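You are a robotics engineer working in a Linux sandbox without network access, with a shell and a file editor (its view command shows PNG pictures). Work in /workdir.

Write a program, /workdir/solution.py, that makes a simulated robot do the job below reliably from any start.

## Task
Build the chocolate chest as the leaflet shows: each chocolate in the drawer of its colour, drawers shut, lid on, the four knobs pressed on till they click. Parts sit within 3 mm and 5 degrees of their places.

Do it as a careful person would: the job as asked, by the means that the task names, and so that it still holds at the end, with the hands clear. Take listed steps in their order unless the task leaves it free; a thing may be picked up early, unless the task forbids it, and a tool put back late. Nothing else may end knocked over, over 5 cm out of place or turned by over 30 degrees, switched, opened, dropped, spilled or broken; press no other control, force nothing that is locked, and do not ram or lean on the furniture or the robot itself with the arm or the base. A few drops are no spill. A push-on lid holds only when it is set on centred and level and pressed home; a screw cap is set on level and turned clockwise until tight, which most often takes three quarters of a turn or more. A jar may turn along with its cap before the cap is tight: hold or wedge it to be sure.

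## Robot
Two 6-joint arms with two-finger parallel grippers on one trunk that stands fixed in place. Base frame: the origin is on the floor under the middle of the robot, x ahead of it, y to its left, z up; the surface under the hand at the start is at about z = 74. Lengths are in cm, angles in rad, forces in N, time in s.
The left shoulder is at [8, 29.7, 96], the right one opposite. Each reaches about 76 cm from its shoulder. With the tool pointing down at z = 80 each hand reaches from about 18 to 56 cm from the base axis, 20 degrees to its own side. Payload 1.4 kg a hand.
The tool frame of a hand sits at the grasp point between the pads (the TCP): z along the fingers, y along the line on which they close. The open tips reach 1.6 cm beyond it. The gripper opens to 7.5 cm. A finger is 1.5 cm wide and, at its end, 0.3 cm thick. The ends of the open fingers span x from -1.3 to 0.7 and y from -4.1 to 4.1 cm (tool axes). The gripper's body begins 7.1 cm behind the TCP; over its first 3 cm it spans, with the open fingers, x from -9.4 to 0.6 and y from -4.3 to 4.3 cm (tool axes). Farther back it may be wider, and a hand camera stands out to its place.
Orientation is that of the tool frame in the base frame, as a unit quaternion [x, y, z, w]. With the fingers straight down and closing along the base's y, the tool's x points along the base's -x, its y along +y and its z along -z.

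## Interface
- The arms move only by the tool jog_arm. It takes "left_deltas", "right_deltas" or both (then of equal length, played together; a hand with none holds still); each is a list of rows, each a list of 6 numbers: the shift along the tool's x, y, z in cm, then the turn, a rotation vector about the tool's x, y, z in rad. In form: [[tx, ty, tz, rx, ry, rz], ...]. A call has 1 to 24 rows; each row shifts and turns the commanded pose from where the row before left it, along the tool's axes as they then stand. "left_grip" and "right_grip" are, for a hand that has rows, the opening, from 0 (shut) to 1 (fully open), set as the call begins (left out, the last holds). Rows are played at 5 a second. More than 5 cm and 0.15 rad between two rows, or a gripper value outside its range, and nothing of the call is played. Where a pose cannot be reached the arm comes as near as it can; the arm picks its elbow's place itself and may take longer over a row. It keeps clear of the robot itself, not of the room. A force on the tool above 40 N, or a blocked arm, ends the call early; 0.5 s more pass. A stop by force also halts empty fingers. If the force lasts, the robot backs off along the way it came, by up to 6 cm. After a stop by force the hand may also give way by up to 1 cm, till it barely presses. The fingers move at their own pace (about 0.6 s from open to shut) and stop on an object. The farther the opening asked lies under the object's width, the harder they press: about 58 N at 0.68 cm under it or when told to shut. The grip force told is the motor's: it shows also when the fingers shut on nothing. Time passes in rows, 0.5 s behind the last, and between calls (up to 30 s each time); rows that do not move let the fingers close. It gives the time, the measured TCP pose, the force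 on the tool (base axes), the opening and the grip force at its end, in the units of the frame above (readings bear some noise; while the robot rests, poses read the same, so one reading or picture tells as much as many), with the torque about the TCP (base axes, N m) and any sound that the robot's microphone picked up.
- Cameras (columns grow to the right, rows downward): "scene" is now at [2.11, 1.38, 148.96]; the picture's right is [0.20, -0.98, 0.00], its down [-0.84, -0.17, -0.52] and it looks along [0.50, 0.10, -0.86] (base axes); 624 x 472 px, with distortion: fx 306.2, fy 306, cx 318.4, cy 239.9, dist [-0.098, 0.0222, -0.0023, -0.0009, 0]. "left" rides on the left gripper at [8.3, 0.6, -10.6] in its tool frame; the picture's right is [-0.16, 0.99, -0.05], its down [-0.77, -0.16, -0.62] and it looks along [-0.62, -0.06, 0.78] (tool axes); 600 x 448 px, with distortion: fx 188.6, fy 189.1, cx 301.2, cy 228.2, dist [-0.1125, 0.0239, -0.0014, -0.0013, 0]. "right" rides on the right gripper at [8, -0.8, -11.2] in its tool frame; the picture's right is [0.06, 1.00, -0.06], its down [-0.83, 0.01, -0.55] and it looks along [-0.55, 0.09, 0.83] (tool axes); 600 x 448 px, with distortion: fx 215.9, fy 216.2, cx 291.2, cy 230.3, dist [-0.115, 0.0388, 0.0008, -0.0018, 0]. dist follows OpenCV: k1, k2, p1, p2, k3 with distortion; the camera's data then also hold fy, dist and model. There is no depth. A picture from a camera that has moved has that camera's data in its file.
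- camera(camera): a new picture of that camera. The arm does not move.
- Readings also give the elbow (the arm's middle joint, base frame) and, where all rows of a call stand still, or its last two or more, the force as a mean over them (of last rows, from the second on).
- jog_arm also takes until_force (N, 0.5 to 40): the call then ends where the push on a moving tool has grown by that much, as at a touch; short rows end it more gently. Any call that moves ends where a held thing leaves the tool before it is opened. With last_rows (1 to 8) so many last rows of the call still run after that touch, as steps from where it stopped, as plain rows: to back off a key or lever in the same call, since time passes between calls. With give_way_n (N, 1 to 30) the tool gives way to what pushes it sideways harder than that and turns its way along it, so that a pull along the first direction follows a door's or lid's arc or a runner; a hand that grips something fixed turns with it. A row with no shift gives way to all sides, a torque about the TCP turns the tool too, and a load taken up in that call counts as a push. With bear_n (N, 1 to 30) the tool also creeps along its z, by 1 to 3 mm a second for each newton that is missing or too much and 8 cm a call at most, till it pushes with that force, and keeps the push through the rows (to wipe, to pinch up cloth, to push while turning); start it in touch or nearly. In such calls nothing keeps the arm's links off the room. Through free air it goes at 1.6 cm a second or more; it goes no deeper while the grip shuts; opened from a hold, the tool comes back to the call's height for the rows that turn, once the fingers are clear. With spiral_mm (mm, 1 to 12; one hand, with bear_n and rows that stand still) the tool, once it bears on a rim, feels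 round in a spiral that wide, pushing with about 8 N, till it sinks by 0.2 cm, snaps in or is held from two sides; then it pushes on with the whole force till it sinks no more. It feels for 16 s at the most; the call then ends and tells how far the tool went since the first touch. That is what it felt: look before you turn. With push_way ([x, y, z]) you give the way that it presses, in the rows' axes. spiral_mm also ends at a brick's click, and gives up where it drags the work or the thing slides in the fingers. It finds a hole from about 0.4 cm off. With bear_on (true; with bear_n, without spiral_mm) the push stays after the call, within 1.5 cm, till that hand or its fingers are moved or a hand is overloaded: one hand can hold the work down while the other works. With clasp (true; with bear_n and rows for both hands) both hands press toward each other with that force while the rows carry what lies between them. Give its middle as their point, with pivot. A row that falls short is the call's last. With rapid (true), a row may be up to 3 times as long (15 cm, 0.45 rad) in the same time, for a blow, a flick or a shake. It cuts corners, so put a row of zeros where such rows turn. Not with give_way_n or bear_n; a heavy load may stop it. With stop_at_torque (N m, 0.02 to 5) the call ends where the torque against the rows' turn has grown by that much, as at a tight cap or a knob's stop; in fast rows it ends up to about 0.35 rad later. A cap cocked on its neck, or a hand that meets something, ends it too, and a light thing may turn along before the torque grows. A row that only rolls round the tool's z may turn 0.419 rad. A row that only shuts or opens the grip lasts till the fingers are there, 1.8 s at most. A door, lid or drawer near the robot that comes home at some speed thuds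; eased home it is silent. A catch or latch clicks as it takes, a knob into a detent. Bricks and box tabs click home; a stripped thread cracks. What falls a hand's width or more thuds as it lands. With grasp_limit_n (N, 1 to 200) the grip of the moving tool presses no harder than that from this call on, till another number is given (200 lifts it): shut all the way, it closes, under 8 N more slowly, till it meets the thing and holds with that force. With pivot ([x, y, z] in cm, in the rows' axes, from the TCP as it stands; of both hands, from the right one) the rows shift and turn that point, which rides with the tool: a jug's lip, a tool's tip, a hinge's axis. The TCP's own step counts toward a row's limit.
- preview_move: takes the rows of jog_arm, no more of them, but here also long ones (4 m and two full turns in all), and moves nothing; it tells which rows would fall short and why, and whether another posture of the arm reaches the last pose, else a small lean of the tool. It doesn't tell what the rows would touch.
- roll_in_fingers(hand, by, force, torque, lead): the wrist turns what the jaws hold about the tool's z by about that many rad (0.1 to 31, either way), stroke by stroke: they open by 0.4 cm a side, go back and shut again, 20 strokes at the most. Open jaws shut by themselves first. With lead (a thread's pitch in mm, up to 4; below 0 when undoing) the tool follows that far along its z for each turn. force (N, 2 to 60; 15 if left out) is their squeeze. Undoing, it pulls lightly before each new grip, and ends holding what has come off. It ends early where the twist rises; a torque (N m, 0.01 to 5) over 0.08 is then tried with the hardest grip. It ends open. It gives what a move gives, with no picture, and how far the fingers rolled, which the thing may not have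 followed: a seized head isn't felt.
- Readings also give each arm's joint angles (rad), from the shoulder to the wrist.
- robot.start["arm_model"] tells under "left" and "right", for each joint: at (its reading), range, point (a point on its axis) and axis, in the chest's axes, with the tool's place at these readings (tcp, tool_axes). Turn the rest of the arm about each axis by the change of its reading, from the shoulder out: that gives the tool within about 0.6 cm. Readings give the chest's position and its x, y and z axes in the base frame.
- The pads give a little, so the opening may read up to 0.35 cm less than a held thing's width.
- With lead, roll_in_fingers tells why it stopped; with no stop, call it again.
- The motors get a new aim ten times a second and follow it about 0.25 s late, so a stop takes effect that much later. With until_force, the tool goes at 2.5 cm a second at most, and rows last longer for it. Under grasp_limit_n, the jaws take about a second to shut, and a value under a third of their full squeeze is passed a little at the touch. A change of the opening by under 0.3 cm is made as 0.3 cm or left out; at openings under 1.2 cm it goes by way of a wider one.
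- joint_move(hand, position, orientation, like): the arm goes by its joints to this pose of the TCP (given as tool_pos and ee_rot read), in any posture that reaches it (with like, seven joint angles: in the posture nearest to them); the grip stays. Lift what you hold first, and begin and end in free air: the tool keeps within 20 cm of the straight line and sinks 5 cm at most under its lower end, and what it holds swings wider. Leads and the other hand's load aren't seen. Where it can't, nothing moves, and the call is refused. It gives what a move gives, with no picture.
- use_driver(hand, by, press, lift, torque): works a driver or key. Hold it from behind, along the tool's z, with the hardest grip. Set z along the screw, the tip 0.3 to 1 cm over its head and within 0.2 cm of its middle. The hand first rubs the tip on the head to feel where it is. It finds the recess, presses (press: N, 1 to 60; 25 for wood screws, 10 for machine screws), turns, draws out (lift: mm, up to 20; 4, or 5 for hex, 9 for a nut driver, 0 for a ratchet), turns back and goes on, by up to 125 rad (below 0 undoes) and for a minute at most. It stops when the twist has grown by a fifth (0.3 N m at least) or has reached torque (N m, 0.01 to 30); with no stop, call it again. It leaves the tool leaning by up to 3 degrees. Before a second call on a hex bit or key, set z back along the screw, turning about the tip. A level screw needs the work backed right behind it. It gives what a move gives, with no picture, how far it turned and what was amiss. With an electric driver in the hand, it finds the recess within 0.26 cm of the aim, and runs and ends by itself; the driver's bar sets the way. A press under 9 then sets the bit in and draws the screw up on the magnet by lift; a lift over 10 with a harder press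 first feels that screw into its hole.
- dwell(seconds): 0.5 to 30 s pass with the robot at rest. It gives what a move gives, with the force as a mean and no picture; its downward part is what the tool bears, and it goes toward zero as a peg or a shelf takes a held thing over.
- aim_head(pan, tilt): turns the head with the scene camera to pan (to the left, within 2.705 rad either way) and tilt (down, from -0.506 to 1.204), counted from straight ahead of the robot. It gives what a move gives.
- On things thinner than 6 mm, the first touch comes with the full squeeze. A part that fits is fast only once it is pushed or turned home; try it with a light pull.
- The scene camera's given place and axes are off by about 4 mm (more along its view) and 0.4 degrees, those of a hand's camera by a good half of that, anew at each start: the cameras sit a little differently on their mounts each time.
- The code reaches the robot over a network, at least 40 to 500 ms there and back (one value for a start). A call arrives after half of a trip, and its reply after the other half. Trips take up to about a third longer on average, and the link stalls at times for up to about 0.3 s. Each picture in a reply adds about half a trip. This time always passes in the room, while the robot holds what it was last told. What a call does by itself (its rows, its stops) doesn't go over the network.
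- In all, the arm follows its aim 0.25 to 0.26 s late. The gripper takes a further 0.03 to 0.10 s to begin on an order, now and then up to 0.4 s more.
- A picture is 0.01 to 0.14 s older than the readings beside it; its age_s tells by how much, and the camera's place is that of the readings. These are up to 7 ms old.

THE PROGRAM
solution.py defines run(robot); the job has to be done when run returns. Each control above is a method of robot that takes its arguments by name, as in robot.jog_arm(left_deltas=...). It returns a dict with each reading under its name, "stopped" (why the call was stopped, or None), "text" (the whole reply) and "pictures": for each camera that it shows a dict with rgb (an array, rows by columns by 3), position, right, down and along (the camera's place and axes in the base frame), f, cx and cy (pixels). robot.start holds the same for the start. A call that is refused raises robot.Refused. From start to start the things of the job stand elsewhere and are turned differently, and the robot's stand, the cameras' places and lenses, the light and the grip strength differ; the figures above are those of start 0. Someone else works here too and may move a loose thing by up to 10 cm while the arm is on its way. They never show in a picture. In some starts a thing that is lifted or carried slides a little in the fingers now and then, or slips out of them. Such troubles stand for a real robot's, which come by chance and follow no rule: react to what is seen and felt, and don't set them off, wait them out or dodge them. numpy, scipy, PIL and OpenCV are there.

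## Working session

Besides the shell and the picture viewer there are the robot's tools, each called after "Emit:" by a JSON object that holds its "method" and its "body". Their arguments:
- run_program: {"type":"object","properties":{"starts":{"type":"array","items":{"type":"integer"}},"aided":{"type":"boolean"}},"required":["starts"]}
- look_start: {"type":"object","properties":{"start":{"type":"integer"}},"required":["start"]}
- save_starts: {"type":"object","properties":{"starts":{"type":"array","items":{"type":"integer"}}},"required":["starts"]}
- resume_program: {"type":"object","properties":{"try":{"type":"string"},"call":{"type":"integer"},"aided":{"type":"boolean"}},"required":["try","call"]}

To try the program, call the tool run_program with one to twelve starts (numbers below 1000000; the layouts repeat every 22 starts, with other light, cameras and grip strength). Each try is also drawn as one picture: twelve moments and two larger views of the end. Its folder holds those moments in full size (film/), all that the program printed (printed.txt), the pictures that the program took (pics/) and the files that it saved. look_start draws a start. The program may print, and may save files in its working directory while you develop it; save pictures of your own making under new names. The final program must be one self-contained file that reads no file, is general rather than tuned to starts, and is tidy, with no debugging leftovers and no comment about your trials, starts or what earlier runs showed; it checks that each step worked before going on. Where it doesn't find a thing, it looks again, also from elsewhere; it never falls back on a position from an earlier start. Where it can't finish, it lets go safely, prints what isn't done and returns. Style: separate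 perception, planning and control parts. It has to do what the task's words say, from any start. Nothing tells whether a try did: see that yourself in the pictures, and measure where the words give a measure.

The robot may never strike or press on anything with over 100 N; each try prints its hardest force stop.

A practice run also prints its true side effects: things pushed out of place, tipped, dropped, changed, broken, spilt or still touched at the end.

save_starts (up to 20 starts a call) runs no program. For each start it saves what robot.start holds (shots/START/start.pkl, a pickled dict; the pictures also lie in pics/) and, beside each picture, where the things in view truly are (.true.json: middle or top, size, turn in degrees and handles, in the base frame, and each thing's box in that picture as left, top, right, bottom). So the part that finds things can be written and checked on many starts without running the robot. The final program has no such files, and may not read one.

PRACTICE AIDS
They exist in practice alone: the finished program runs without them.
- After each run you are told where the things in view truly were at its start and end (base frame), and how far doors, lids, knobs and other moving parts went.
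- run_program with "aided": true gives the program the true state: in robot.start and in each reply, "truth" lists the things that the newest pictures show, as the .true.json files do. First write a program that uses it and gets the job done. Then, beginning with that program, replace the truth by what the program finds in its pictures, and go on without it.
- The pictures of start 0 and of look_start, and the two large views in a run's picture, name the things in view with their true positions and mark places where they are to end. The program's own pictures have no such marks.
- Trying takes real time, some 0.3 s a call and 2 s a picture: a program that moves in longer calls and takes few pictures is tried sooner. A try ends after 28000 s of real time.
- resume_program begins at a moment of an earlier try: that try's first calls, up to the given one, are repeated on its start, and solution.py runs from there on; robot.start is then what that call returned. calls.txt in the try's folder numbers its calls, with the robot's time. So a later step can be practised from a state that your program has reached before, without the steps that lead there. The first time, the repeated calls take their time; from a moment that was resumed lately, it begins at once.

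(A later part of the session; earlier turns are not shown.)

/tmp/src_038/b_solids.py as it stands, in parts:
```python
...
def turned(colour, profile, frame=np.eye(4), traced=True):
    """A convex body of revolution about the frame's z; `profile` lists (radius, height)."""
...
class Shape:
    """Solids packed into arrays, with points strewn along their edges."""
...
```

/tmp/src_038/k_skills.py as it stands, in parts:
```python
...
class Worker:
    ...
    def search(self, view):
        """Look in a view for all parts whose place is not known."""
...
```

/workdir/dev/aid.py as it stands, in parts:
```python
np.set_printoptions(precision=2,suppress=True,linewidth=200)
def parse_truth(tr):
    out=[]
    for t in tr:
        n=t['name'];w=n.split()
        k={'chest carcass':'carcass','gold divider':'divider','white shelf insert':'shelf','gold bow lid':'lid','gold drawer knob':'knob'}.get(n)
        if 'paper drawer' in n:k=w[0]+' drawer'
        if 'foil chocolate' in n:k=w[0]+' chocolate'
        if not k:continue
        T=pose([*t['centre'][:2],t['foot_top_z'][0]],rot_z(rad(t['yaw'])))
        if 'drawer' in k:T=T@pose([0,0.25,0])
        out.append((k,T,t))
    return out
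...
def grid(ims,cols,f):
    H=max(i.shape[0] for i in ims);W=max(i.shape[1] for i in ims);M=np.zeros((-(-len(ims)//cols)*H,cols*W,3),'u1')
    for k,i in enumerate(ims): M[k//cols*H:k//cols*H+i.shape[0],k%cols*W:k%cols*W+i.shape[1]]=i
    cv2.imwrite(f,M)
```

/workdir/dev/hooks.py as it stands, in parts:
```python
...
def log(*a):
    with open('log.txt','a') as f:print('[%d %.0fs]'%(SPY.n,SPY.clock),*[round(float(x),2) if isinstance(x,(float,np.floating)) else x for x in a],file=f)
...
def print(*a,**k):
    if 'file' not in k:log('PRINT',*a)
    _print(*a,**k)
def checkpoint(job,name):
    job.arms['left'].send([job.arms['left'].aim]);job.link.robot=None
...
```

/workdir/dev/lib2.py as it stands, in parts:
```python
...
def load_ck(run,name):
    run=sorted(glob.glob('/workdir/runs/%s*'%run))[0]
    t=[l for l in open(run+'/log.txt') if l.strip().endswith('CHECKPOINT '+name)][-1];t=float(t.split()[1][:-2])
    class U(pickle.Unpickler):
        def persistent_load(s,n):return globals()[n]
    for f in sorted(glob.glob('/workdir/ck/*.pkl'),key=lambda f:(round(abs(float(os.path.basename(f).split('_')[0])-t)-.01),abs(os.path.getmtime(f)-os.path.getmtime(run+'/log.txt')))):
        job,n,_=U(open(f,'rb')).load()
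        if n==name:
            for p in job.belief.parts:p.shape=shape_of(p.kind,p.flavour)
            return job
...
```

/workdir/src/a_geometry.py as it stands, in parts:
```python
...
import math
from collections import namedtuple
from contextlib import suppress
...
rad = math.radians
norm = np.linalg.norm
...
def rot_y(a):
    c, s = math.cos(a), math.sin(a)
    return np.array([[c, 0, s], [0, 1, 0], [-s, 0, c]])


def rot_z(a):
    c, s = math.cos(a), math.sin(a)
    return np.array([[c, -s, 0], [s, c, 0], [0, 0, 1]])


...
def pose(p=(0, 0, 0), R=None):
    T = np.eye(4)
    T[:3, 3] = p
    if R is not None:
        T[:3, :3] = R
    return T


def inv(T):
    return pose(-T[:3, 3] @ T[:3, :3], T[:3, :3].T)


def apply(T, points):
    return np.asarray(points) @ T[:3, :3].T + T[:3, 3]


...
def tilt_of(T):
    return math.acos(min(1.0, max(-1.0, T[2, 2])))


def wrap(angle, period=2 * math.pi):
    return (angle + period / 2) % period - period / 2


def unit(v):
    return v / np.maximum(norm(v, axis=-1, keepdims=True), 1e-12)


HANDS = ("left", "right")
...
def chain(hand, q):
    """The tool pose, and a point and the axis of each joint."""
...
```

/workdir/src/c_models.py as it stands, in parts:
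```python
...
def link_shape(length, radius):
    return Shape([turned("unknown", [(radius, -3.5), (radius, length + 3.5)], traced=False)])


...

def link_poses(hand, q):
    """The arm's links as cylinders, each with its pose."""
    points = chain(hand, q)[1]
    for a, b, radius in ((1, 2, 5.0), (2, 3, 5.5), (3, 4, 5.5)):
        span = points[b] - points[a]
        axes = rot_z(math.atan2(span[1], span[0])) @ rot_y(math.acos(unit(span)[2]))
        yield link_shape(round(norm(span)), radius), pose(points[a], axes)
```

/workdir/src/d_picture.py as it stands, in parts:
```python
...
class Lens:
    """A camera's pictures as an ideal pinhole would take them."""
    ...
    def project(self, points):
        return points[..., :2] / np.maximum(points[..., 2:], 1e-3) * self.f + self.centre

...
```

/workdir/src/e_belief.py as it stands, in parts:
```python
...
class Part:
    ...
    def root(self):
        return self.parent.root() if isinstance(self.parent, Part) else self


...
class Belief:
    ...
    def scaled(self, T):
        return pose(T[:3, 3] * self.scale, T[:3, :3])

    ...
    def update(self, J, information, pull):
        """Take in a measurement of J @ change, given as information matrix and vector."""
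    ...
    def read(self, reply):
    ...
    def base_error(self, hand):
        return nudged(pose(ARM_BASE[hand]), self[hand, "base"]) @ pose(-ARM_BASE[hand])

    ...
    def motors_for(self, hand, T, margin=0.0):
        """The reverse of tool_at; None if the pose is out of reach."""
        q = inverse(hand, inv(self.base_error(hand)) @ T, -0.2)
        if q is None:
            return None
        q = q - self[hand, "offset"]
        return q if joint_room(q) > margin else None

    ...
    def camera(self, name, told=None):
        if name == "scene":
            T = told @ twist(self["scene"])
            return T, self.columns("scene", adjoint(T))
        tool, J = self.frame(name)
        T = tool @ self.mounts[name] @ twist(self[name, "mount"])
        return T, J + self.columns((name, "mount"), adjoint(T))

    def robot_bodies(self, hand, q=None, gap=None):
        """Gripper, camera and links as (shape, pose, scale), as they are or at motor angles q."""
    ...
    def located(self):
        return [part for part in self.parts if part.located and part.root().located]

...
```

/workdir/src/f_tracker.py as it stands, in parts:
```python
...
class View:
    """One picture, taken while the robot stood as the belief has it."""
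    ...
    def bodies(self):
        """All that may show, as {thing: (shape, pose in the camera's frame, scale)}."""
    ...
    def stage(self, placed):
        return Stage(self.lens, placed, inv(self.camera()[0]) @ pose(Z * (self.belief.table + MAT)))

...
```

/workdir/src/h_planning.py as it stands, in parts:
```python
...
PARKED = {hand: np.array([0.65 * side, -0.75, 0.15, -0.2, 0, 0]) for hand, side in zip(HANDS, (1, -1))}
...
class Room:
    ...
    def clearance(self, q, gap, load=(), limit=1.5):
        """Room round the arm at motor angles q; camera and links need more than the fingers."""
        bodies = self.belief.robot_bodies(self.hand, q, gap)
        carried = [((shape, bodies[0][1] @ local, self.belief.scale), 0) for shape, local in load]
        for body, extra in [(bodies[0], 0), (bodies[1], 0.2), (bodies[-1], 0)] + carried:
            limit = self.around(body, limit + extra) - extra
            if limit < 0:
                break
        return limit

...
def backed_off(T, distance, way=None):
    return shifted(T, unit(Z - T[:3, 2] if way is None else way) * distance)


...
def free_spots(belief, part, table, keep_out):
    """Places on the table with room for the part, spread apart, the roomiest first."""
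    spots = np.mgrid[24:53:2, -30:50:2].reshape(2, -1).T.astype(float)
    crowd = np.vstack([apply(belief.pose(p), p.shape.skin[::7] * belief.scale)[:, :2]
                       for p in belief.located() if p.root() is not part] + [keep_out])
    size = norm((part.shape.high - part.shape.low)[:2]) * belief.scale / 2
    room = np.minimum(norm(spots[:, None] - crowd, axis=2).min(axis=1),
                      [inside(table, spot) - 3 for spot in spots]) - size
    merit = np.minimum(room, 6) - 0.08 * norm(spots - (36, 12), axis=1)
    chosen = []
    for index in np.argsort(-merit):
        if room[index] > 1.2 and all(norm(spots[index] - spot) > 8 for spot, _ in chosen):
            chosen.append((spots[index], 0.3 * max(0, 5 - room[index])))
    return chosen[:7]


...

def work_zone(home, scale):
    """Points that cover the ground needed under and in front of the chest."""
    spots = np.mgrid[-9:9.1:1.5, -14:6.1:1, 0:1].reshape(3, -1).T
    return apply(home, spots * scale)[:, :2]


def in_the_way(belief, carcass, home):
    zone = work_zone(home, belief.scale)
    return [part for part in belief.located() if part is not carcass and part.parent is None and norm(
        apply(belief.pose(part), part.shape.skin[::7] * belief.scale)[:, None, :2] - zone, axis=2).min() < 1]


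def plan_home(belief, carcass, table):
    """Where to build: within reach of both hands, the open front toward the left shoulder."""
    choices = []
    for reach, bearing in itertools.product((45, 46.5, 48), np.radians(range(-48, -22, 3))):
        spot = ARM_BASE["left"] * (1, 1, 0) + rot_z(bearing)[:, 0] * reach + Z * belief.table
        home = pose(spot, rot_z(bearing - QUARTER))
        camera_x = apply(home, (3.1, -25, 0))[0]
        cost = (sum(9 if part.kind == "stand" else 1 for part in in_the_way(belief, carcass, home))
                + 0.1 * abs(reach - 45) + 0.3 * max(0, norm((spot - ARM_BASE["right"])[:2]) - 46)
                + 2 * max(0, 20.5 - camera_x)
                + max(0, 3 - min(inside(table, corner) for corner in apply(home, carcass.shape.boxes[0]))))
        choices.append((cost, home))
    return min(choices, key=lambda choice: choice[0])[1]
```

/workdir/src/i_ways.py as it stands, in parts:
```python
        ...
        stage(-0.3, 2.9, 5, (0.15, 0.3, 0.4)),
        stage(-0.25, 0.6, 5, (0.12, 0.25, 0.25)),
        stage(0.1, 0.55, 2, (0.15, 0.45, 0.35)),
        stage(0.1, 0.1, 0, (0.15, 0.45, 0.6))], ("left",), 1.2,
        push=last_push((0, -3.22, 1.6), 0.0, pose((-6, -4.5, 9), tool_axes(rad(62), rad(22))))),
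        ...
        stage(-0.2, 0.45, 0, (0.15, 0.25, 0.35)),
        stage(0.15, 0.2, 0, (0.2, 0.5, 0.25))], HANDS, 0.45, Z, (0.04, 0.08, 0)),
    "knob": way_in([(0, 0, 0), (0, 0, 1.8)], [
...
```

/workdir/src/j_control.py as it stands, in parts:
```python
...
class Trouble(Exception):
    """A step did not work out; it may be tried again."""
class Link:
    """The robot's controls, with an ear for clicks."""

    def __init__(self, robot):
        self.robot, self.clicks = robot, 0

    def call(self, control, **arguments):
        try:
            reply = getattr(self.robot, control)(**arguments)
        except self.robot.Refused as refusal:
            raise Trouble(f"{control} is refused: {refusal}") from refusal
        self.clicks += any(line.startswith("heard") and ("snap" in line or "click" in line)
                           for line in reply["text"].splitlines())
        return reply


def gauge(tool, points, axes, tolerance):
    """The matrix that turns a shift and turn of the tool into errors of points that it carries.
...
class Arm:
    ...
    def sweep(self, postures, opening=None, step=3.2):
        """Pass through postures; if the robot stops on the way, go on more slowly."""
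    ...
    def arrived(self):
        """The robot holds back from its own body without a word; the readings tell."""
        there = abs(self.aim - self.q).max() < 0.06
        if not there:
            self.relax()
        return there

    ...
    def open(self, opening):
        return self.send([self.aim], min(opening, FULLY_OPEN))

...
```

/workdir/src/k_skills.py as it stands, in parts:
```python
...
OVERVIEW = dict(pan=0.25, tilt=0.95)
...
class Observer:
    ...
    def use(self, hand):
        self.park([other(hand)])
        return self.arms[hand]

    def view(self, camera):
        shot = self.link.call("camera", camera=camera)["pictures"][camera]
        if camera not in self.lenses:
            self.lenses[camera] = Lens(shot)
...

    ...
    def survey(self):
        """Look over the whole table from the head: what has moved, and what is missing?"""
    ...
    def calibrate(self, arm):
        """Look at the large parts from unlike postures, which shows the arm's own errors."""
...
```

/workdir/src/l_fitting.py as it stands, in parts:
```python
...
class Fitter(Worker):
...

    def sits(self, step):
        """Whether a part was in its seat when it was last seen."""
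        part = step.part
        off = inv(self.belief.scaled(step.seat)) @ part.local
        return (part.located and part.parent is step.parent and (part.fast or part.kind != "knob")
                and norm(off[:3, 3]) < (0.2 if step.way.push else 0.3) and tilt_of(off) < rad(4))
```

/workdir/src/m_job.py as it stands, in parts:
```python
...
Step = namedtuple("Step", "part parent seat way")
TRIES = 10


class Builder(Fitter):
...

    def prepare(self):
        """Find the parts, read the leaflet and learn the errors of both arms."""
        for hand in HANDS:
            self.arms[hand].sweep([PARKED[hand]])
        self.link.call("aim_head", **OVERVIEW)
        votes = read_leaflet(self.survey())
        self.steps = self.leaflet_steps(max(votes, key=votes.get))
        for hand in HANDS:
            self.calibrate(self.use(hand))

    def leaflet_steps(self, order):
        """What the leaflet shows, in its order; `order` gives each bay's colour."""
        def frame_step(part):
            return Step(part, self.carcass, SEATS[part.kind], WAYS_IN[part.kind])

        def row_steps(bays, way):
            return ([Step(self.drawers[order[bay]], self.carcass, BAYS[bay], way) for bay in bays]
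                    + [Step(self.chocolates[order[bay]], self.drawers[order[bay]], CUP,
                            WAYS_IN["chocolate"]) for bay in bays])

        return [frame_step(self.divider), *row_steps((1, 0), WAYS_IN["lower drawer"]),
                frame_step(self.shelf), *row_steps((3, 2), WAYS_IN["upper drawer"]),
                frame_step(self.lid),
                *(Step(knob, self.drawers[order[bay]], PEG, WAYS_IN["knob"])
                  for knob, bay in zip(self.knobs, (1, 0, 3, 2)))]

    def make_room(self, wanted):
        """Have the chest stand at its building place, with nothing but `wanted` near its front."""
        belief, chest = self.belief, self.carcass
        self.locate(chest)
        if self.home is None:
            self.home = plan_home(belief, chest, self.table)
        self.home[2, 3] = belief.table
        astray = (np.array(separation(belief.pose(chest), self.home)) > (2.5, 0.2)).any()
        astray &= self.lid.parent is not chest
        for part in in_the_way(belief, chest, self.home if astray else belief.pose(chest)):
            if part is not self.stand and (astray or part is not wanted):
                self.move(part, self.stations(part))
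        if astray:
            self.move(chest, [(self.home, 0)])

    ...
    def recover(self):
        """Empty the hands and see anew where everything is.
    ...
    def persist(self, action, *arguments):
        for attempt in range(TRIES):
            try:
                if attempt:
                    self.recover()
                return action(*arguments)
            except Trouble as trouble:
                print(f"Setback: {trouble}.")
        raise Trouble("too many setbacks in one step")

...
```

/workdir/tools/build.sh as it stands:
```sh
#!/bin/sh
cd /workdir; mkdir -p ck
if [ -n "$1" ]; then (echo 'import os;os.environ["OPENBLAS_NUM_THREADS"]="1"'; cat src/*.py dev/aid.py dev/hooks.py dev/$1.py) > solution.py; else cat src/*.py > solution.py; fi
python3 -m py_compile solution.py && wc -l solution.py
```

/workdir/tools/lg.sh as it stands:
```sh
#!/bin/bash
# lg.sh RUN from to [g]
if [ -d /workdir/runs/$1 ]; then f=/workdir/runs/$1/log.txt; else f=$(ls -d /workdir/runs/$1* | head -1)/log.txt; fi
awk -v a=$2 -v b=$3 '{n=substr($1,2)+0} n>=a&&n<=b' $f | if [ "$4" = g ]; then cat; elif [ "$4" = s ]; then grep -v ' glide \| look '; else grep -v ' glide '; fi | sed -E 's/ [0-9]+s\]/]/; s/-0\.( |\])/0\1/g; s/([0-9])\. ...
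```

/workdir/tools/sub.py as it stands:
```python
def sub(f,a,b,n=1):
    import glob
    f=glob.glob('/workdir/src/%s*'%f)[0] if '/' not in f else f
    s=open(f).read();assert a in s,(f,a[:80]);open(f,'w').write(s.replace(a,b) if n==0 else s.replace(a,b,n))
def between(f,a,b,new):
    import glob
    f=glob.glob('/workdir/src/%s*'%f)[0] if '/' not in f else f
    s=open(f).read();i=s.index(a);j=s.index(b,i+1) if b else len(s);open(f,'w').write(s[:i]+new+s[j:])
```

View /tmp/ov.png

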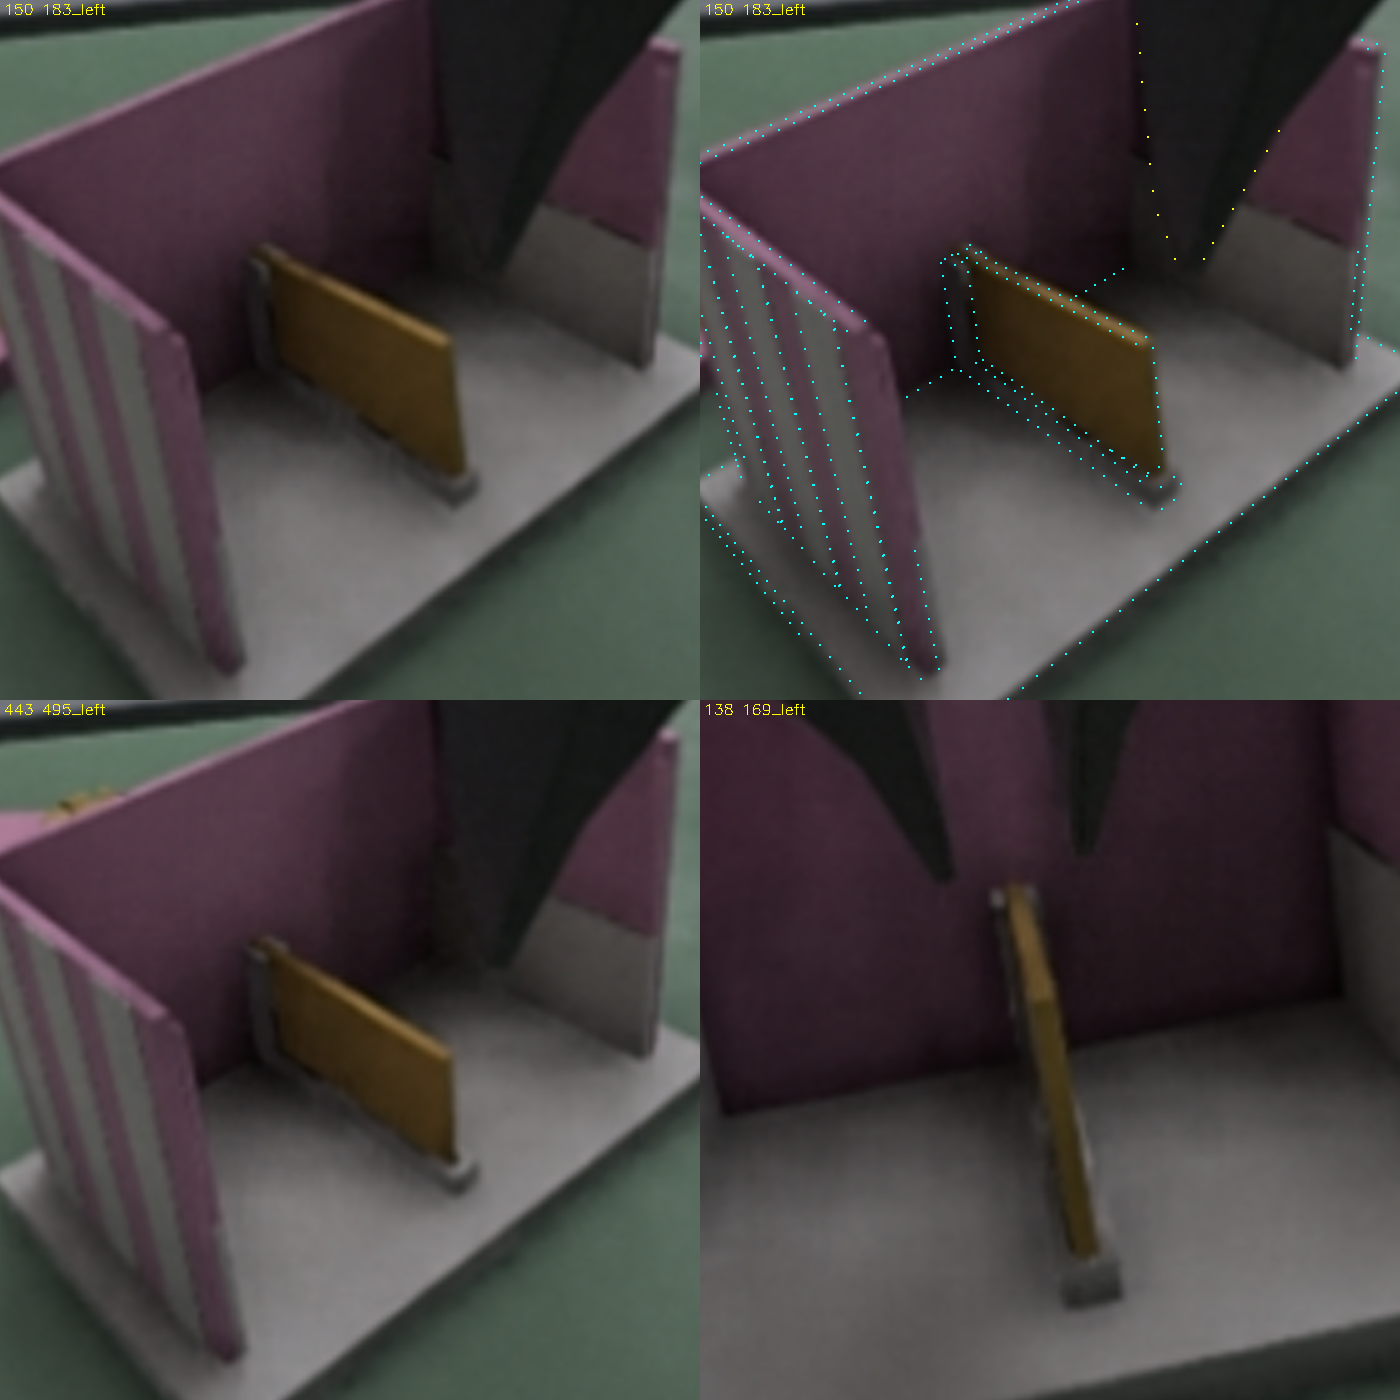

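```bash
cd /workdir; sed -n '724,729p' runs/039_start5/calls.txt | cut -c1-300; cat > /tmp/t.py <<'E'
exec(open('/workdir/dev/lib2.py').read())
job=load_ck('039_start5','11');B=job.belief
d=pickle.load(open('runs/039_start5/ov/725.pkl','rb'));tool=d[7]@inv(B.mounts['left']);print(tool)
tool=backed_off(tool,-2.0);q=B.motors_for('left',tool);print(q,B['left','offset'],B.table)
print(apply(B.base_error('left'),chain('left',q+B['left','offset'])[1]),B.pose(job.carcass)[:3,3])
print(B.arms['right'].q)
E
python /tmp/t.py; ls runs/039_start5/film; python tools/ov.py 039_start5 1 0 2 725 737
```

```text
724 1226.3 s jog_arm
725 1226.7 s camera
726 1229.0 s jog_arm
727 1230.3 s jog_arm
728 1231.6 s jog_arm
729 1232.9 s jog_arm
[[-0.57 -0.69 -0.45 26.94]
 [-0.53  0.72 -0.44  1.55]
 [ 0.63 -0.01 -0.78 79.71]
 [ 0.    0.    0.    1.  ]]
[-0.58  0.76  0.37 -1.03 -0.68  1.27] [-0.    0.01  0.01  0.05  0.01  0.01] 74.69339336950755
[[  7.49  29.83  95.81]
 [  9.15  28.73  95.83]
 [ 24.13  18.53 115.03]
 [ 37.37   9.98  95.34]
 [ 36.4   10.72  88.04]
 [ 36.4   10.72  88.04]] [44.27  2.51 74.69]
[ 0.36  1.04 -0.3  -0.88  0.58 -0.92]
00_0s.png
01_43s.png
02_96s.png
03_170s.png
04_267s.png
05_413s.png
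06_598s.png
07_735s.png
08_905s.png
09_1179s.png
10_1386s.png
11_1633s.png
```

View /tmp/ov.png

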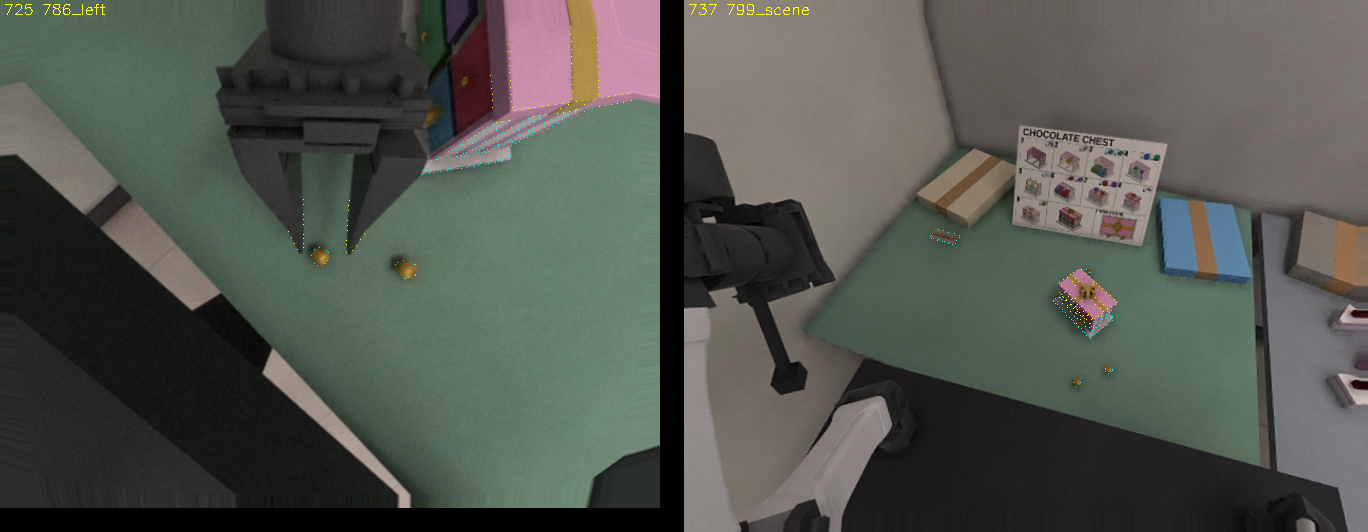

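```bash
cd /workdir; cat > /tmp/t.py <<'E'
exec(open('/workdir/dev/lib2.py').read())
ims=[]
for s in (0,5,3,2):
    st=pickle.load(open('/workdir/shots/%d/start.pkl'%s,'rb'));B=Belief(st);shot=st['pictures']['scene'];v=View(B,'scene',Lens(shot),shot)
    z=2;im=cv2.resize((np.clip(v.image[...,::-1]/255,0,1)**.7*255).astype('u1'),None,fx=z,fy=z,interpolation=cv2.INTER_CUBIC);back=inv(v.camera()[0])
    for h in HANDS:
        for sh,T,k in B.robot_bodies(h):
            for so in sh.solids:
                cv2.polylines(im,[cv2.convexHull((v.lens.project(apply(back@T,so.corners))*z).astype('i4'))],1,(0,255,255),1)
        T,p,a=chain(h,B.arms[h].q)
        for t in range(-6,11,2):cv2.circle(im,tuple((v.lens.project(apply(back,p[4]+a[4]*t))*z).astype(int).tolist()),2+2*(t==0),(0,0,255),-1)
    ims.append(im[100:620,250:1250])
grid(ims[:2],1,'/tmp/ov.png')
E
python /tmp/t.py
```

```text
(no output)
```

View /tmp/ov.png

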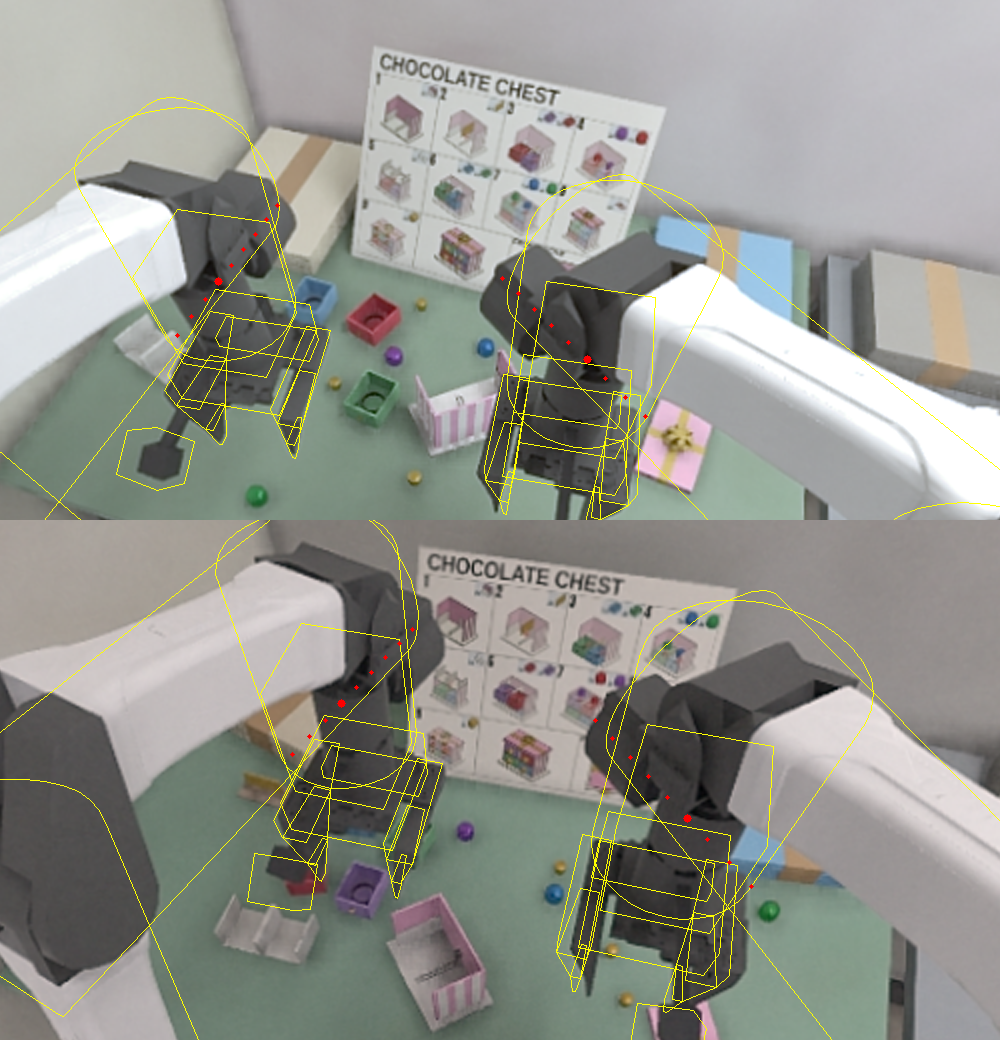

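```bash
cd /workdir; tools/lg.sh 039_start6 384 513 | grep -E 'STEER|PICK|SETD|PRINT|INSERTED|gap' | cut -c1-150; tools/lg.sh 039_start6 450 457;  python tools/ov.py 039_start6 3 230 2 457 512
```

```text
[387] PICK shelf left middle [0 1.2 2.4] 15 0 at [29.6 39 0] 56 up [0 0 1]
[397] gap 0.64 of 0.74 53.7
[414] STEER shelf [-0.35 5.55] True [0.1 0.9 -1.4] [0.1 1.2 0.6] F [-1 1 1]
[418] STEER shelf [-0.35 4.4] False [0.1 3.8 2.8] [-0.1 3.8 4.3] F [1 0 0]
[440] STEER shelf [-0.35 5.55] True [-0.1 0 0.7] [0 0.3 2.1] F [1 0 0]
[444] STEER shelf [-0.35 4.4] True [-0.2 -1.2 -2.9] [-0.1 -0.9 -0.9] F [-2 0 0]
[448] STEER shelf [0.15 4.35] True [-0.1 -0.6 0.8] [-0.1 -0.3 2.6] F [0 0 0]
[450] STEER shelf [0.15 3.2] True [0 -0.7 -1.3] [0 -0.7 1.4] F [0 -1 1]
[454] STEER shelf [0 -0.2] True [0.1 0.7 2.7] [0 0.7 4.9] F [0 1 2]
[457] INSERTED shelf [0.6 2.8 -1.9 -0.6 -0.6 -179.6]
[457] PRINT Setback: the shelf does not sit right.
[461] PICK shelf left middle [0 1.2 2.4] 42 0 at [42.6 -3.3 4.2] 48 up [0 0 1]
[471] gap 0.64 of 0.74 54.1
[488] STEER shelf [-0.35 5.55] True [0 -1.2 0.3] [0.4 -0.5 0.3] F [-1 1 0]
[490] STEER shelf [-0.35 4.4] True [-0.1 -0.5 -0.7] [0.1 -0.2 -0.6] F [0 1 0]
[494] STEER shelf [0.15 4.35] False [0 -1.9 -3.3] [-0.1 -1.9 -2.8] F [0 0 -1]
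[499] STEER shelf [-0.35 5.55] True [0.3 0.5 0.7] [0.5 0.8 0.6] F [0 1 0]
[501] STEER shelf [-0.35 4.4] True [0.2 1 -0.2] [0.1 0.8 -0.3] F [0 0 0]
[505] STEER shelf [0.15 4.35] True [0.3 -1.2 -2.1] [0.1 -1.4 -1.8] F [0 0 -1]
[507] STEER shelf [0.15 3.2] True [0.4 -0.8 -0.8] [0.2 -1.1 -0.3] F [1 0 -1]
[509] STEER shelf [0 -0.2] True [0.2 0.8 3.5] [0.1 0.7 3.8] F [-1 1 2]
[512] INSERTED shelf [0.5 1.4 1 -0.3 0.2 -179.9]
[513] PICK blue drawer left sides [0 -2.8 1.7] 36 0 at [43.7 24.3 0] -57 up [0 0 1]
[450] look l [-0.1 0 0 0 0 0] 5 | shelf 1 0.83 0.81 0.93 [0 0 0 0 0 0] | carcass 1 0.85 0.85 0.56 [0 0 0 0 0 0]
[450] STEER shelf [0.15 3.2] True [0 -0.7 -1.3] [0 -0.7 1.4] F [0 -1 1]
[452] look l [-0.6 0.3 -0.1 0 -0.1 0] 5 | shelf 1 0.72 0.71 0.93 [0 0 0 0 0 0] | carcass 1 0.92 0.91 0.51 [0 0 0 0 0 0]
[454] look l [-0.2 -0.2 0.1 0 0 0] 5 | shelf 1 0.53 0.74 0.92 [0 0 0 0 0 0] | carcass 1 0.91 0.93 0.51 [0 0 0 0 0 0]
[454] STEER shelf [0 -0.2] True [0.1 0.7 2.7] [0 0.7 4.9] F [0 1 2]
[457] look l [0.2 0.4 -0.1 -0.1 0.1 -0.1] 6 | shelf 1 0.71 0.81 0.97 [-0.6 -2.8 -2 0.4 -0.4 0.4] | carcass 1 0.92 0.92 0.53 [0 0 0 0 0 0]
[457] INSERTED shelf [0.6 2.8 -1.9 -0.6 -0.6 -179.6]
[457] PRINT Setback: the shelf does not sit right.
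```

View /tmp/ov.png

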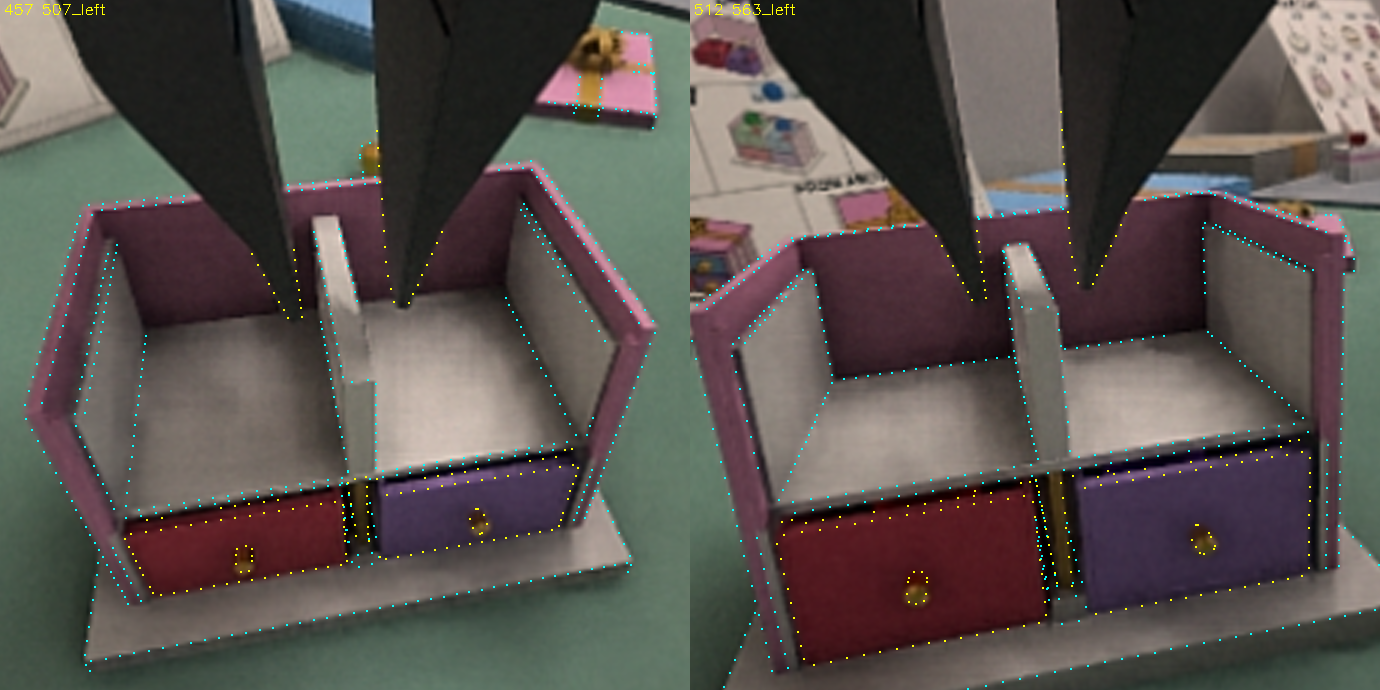

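```bash
cd /workdir; cat > /tmp/p.py <<'E'
exec(open('/workdir/tools/sub.py').read())
sub('i_','''        stage(-0.25, 0.6, 5, (0.12, 0.25, 0.25)),
        stage(0.1, 0.55, 2, (0.15, 0.45, 0.35)),
        stage(0.1, 0.1, 0, (0.15, 0.45, 0.6))]''','''        stage(0.2, 1.5, 1.5, (0.12, 0.35, 0.4)),
        stage(0.35, 0.05, 1.2, (0.15, 0.7, 0.28))]''')
between('c_','def link_poses',None,'''def link_poses(hand, q):
    """The arm's links, and the motor that stands out at the wrist, as cylinders with poses."""
    _, (_, shoulder, elbow, knuckle, wrist, _), axes = chain(hand, q)
    for start, span, radius in ((shoulder, elbow - shoulder, 5.0), (elbow, knuckle - elbow, 5.5),
                                (knuckle, wrist - knuckle, 5.5), (wrist, 7 * axes[4], 4.0)):
        R = rot_z(math.atan2(span[1], span[0])) @ rot_y(math.acos(unit(span)[2]))
        yield link_shape(round(norm(span)), radius), pose(start, R)
''')
sub('c_','''    return Shape([turned("unknown", [(radius, -3.5), (radius, length + 3.5)], traced=False)])''','''    profile = [(radius, z) for z in np.linspace(-3.5, length + 3.5, 4)]
    return Shape([turned("unknown", profile, traced=False)])''')
sub('h_','''        for body, extra in [(bodies[0], 0), (bodies[1], 0.2), (bodies[-1], 0)] + carried:''','''        for body, extra in [*zip(bodies[:2] + bodies[-2:], (0, 0.2, 0, 0.5)), *carried]:''')
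sub('j_','''    """The robot's controls, with an ear for clicks."""''','''    """The robot's controls, with an ear for clicks and for word that an arm touches something."""''')
sub('j_','self.robot, self.clicks = robot, 0','self.robot, self.clicks, self.leaning = robot, 0, False')
sub('j_','''        return reply


def gauge''','''        self.leaning = "leant on" in reply["text"]
        return reply


def gauge''')
sub('j_','there = abs(self.aim - self.q).max() < 0.06','there = abs(self.aim - self.q).max() < 0.06 and not self.link.leaning')
between('l_','    def sits',None,'''    def sits(self, step):
        """Whether a part was in its seat when last seen. It cannot be too deep or too far back."""
        part = step.part
        off = inv(self.belief.scaled(step.seat)) @ part.local
        distance = norm(np.clip(off[:3, 3], (-1, -1, 0), (1, part.is_round, 1)))
        return (part.located and part.parent is step.parent and (part.fast or part.kind != "knob")
                and distance < (0.18 if step.way.push else 0.28) and tilt_of(off) < rad(4)
                and norm(off[:3, 3]) < 0.6)
''')
between('h_','def work_zone','def plan_home','''def work_zone(home, scale):
    """Points that cover the ground needed under and in front of the chest."""
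    spots = np.mgrid[-8.25:8.3:1.5, -13:5.1:1, 0:1].reshape(3, -1).T
    return apply(home, spots * scale)[:, :2]


def footprint(belief, part):
    return apply(belief.pose(part), part.shape.skin[::7] * belief.scale)[:, :2]


def in_the_way(belief, carcass, home, margin=2.0):
    zone = work_zone(home, belief.scale)
    return [part for part in belief.located() if part is not carcass and part.parent is None
            and norm(footprint(belief, part)[:, None] - zone, axis=2).min() < margin]


''')
sub('h_','''    crowd = np.vstack([apply(belief.pose(p), p.shape.skin[::7] * belief.scale)[:, :2]
                       for p in belief.located() if p.root() is not part] + [keep_out])''','''    crowd = np.vstack([footprint(belief, p) for p in belief.located() if p.root() is not part]
                      + [keep_out])''')
sub('m_','''        for part in in_the_way(belief, chest, self.home if astray else belief.pose(chest)):''','''        place, margin = (self.home, 2.0) if astray else (belief.pose(chest), 1.0)
        for part in in_the_way(belief, chest, place, margin):''')
sub('i_','stage(0.15, 0.2, 0, (0.2, 0.5, 0.25))','stage(0.08, 0.2, 0, (0.2, 0.5, 0.25))')
between('m_','    def prepare','    def leaflet_steps','''    def prepare(self):
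        """Read the leaflet, find the parts and learn the errors of both arms."""
        for hand in HANDS:
            self.arms[hand].sweep([PARKED[hand]])
        self.steps = self.leaflet_steps(self.read_order())
        self.survey()
        for hand in HANDS:
            self.calibrate(self.use(hand))

    def read_order(self):
        votes = Counter()
        for gaze in (OVERVIEW, *OTHER_GAZES):
            self.link.call("aim_head", **gaze)
            votes.update(read_leaflet(self.view("scene")))
            (order, best), (_, second) = votes.most_common(2)
            if best > 1.15 * second:
                self.link.call("aim_head", **OVERVIEW)
                return order
        raise Trouble("the leaflet cannot be read")

''')
sub('m_','TRIES = 10','TRIES = 10\nOTHER_GAZES = (dict(pan=0.15, tilt=0.65), dict(pan=0.6, tilt=0.8), dict(pan=-0.25, tilt=0.8))')
sub('a_','from collections import namedtuple','from collections import Counter, namedtuple')
sub('m_','''        for attempt in range(TRIES):
            try:
                if attempt:
                    self.recover()
                return action(*arguments)
            except Trouble as trouble:''','''        """Try again after a setback, or after a picture that the fitting could make nothing of."""
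        for attempt in range(TRIES):
            try:
                if attempt and self.steps:
                    self.recover()
                return action(*arguments)
            except (Trouble, ValueError, ArithmeticError, cv2.error) as trouble:''')
between('a_','def wrap(','def unit','')
sub('dev/aid.py','def parse_truth','def wrap(a,p=2*math.pi):return (a+p/2)%p-p/2\ndef parse_truth')
sub('dev/hooks.py',"""    if 'file' not in k:log('PRINT',*a)""","""    if 'file' not in k:
        log('PRINT',*a)
        if sys.exception() and not isinstance(sys.exception(),Trouble):log('EXC',traceback.format_exc())""")
open('dev/hooks.py','a').write('''_rl=read_leaflet
def read_leaflet(v):
    r=_rl(v);log('LEAFLET',[(''.join(c[0] for c in o),round(s,2)) for o,s in Counter(r).most_common(2)]);return r
''')
E
python /tmp/p.py; tools/build.sh; python tools/lint.py | grep -v 'unused local'; tools/build.sh x3
cat > tools/sum.py <<'E'
# sum.py RUN : one block per start
import glob,sys,re
import numpy as np
for d in sorted(glob.glob('/workdir/runs/%s_*'%sys.argv[1]),key=lambda d:int(d.split('start')[1])):
    try:L=open(d+'/log.txt').read().split('\n')
    except:continue
    ev=[];T={}
    for l in L:
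        m=re.match(r'\[(\d+) (\d+)s\] (\S+) ?(.*)',l)
        if not m:continue
        n,t,k,r=m.groups()
        if k in('PRINT','STOP','REFUSED','EXC') or k=='TEXT' and 'snap' not in r:ev.append('%s:%s'%(n,r.replace('Setback: ','').replace('the ','')[:70]))
        if k=='LEAFLET':ev.append(re.sub(r"[\[\]()',]",'',r))
        if k=='TRUE':T.setdefault(n,[]).append((np.linalg.norm([float(x) for x in re.search(r'\[(.*)\]',r)[1].split()]),r))
    last=T[list(T)[-1]] if T else []
    print(d.split('start')[1],'|',' ; '.join(ev),'| n=%d worst'%len(last),re.sub(' +',' ',max(last)[1]) if last else '')
E
```

```text
2731 solution.py
unused globals ['PALETTE']
unused methods [] unused attrs ['flavour']
unknown attrs ['play']
long lines 42 110
2903 solution.py
```

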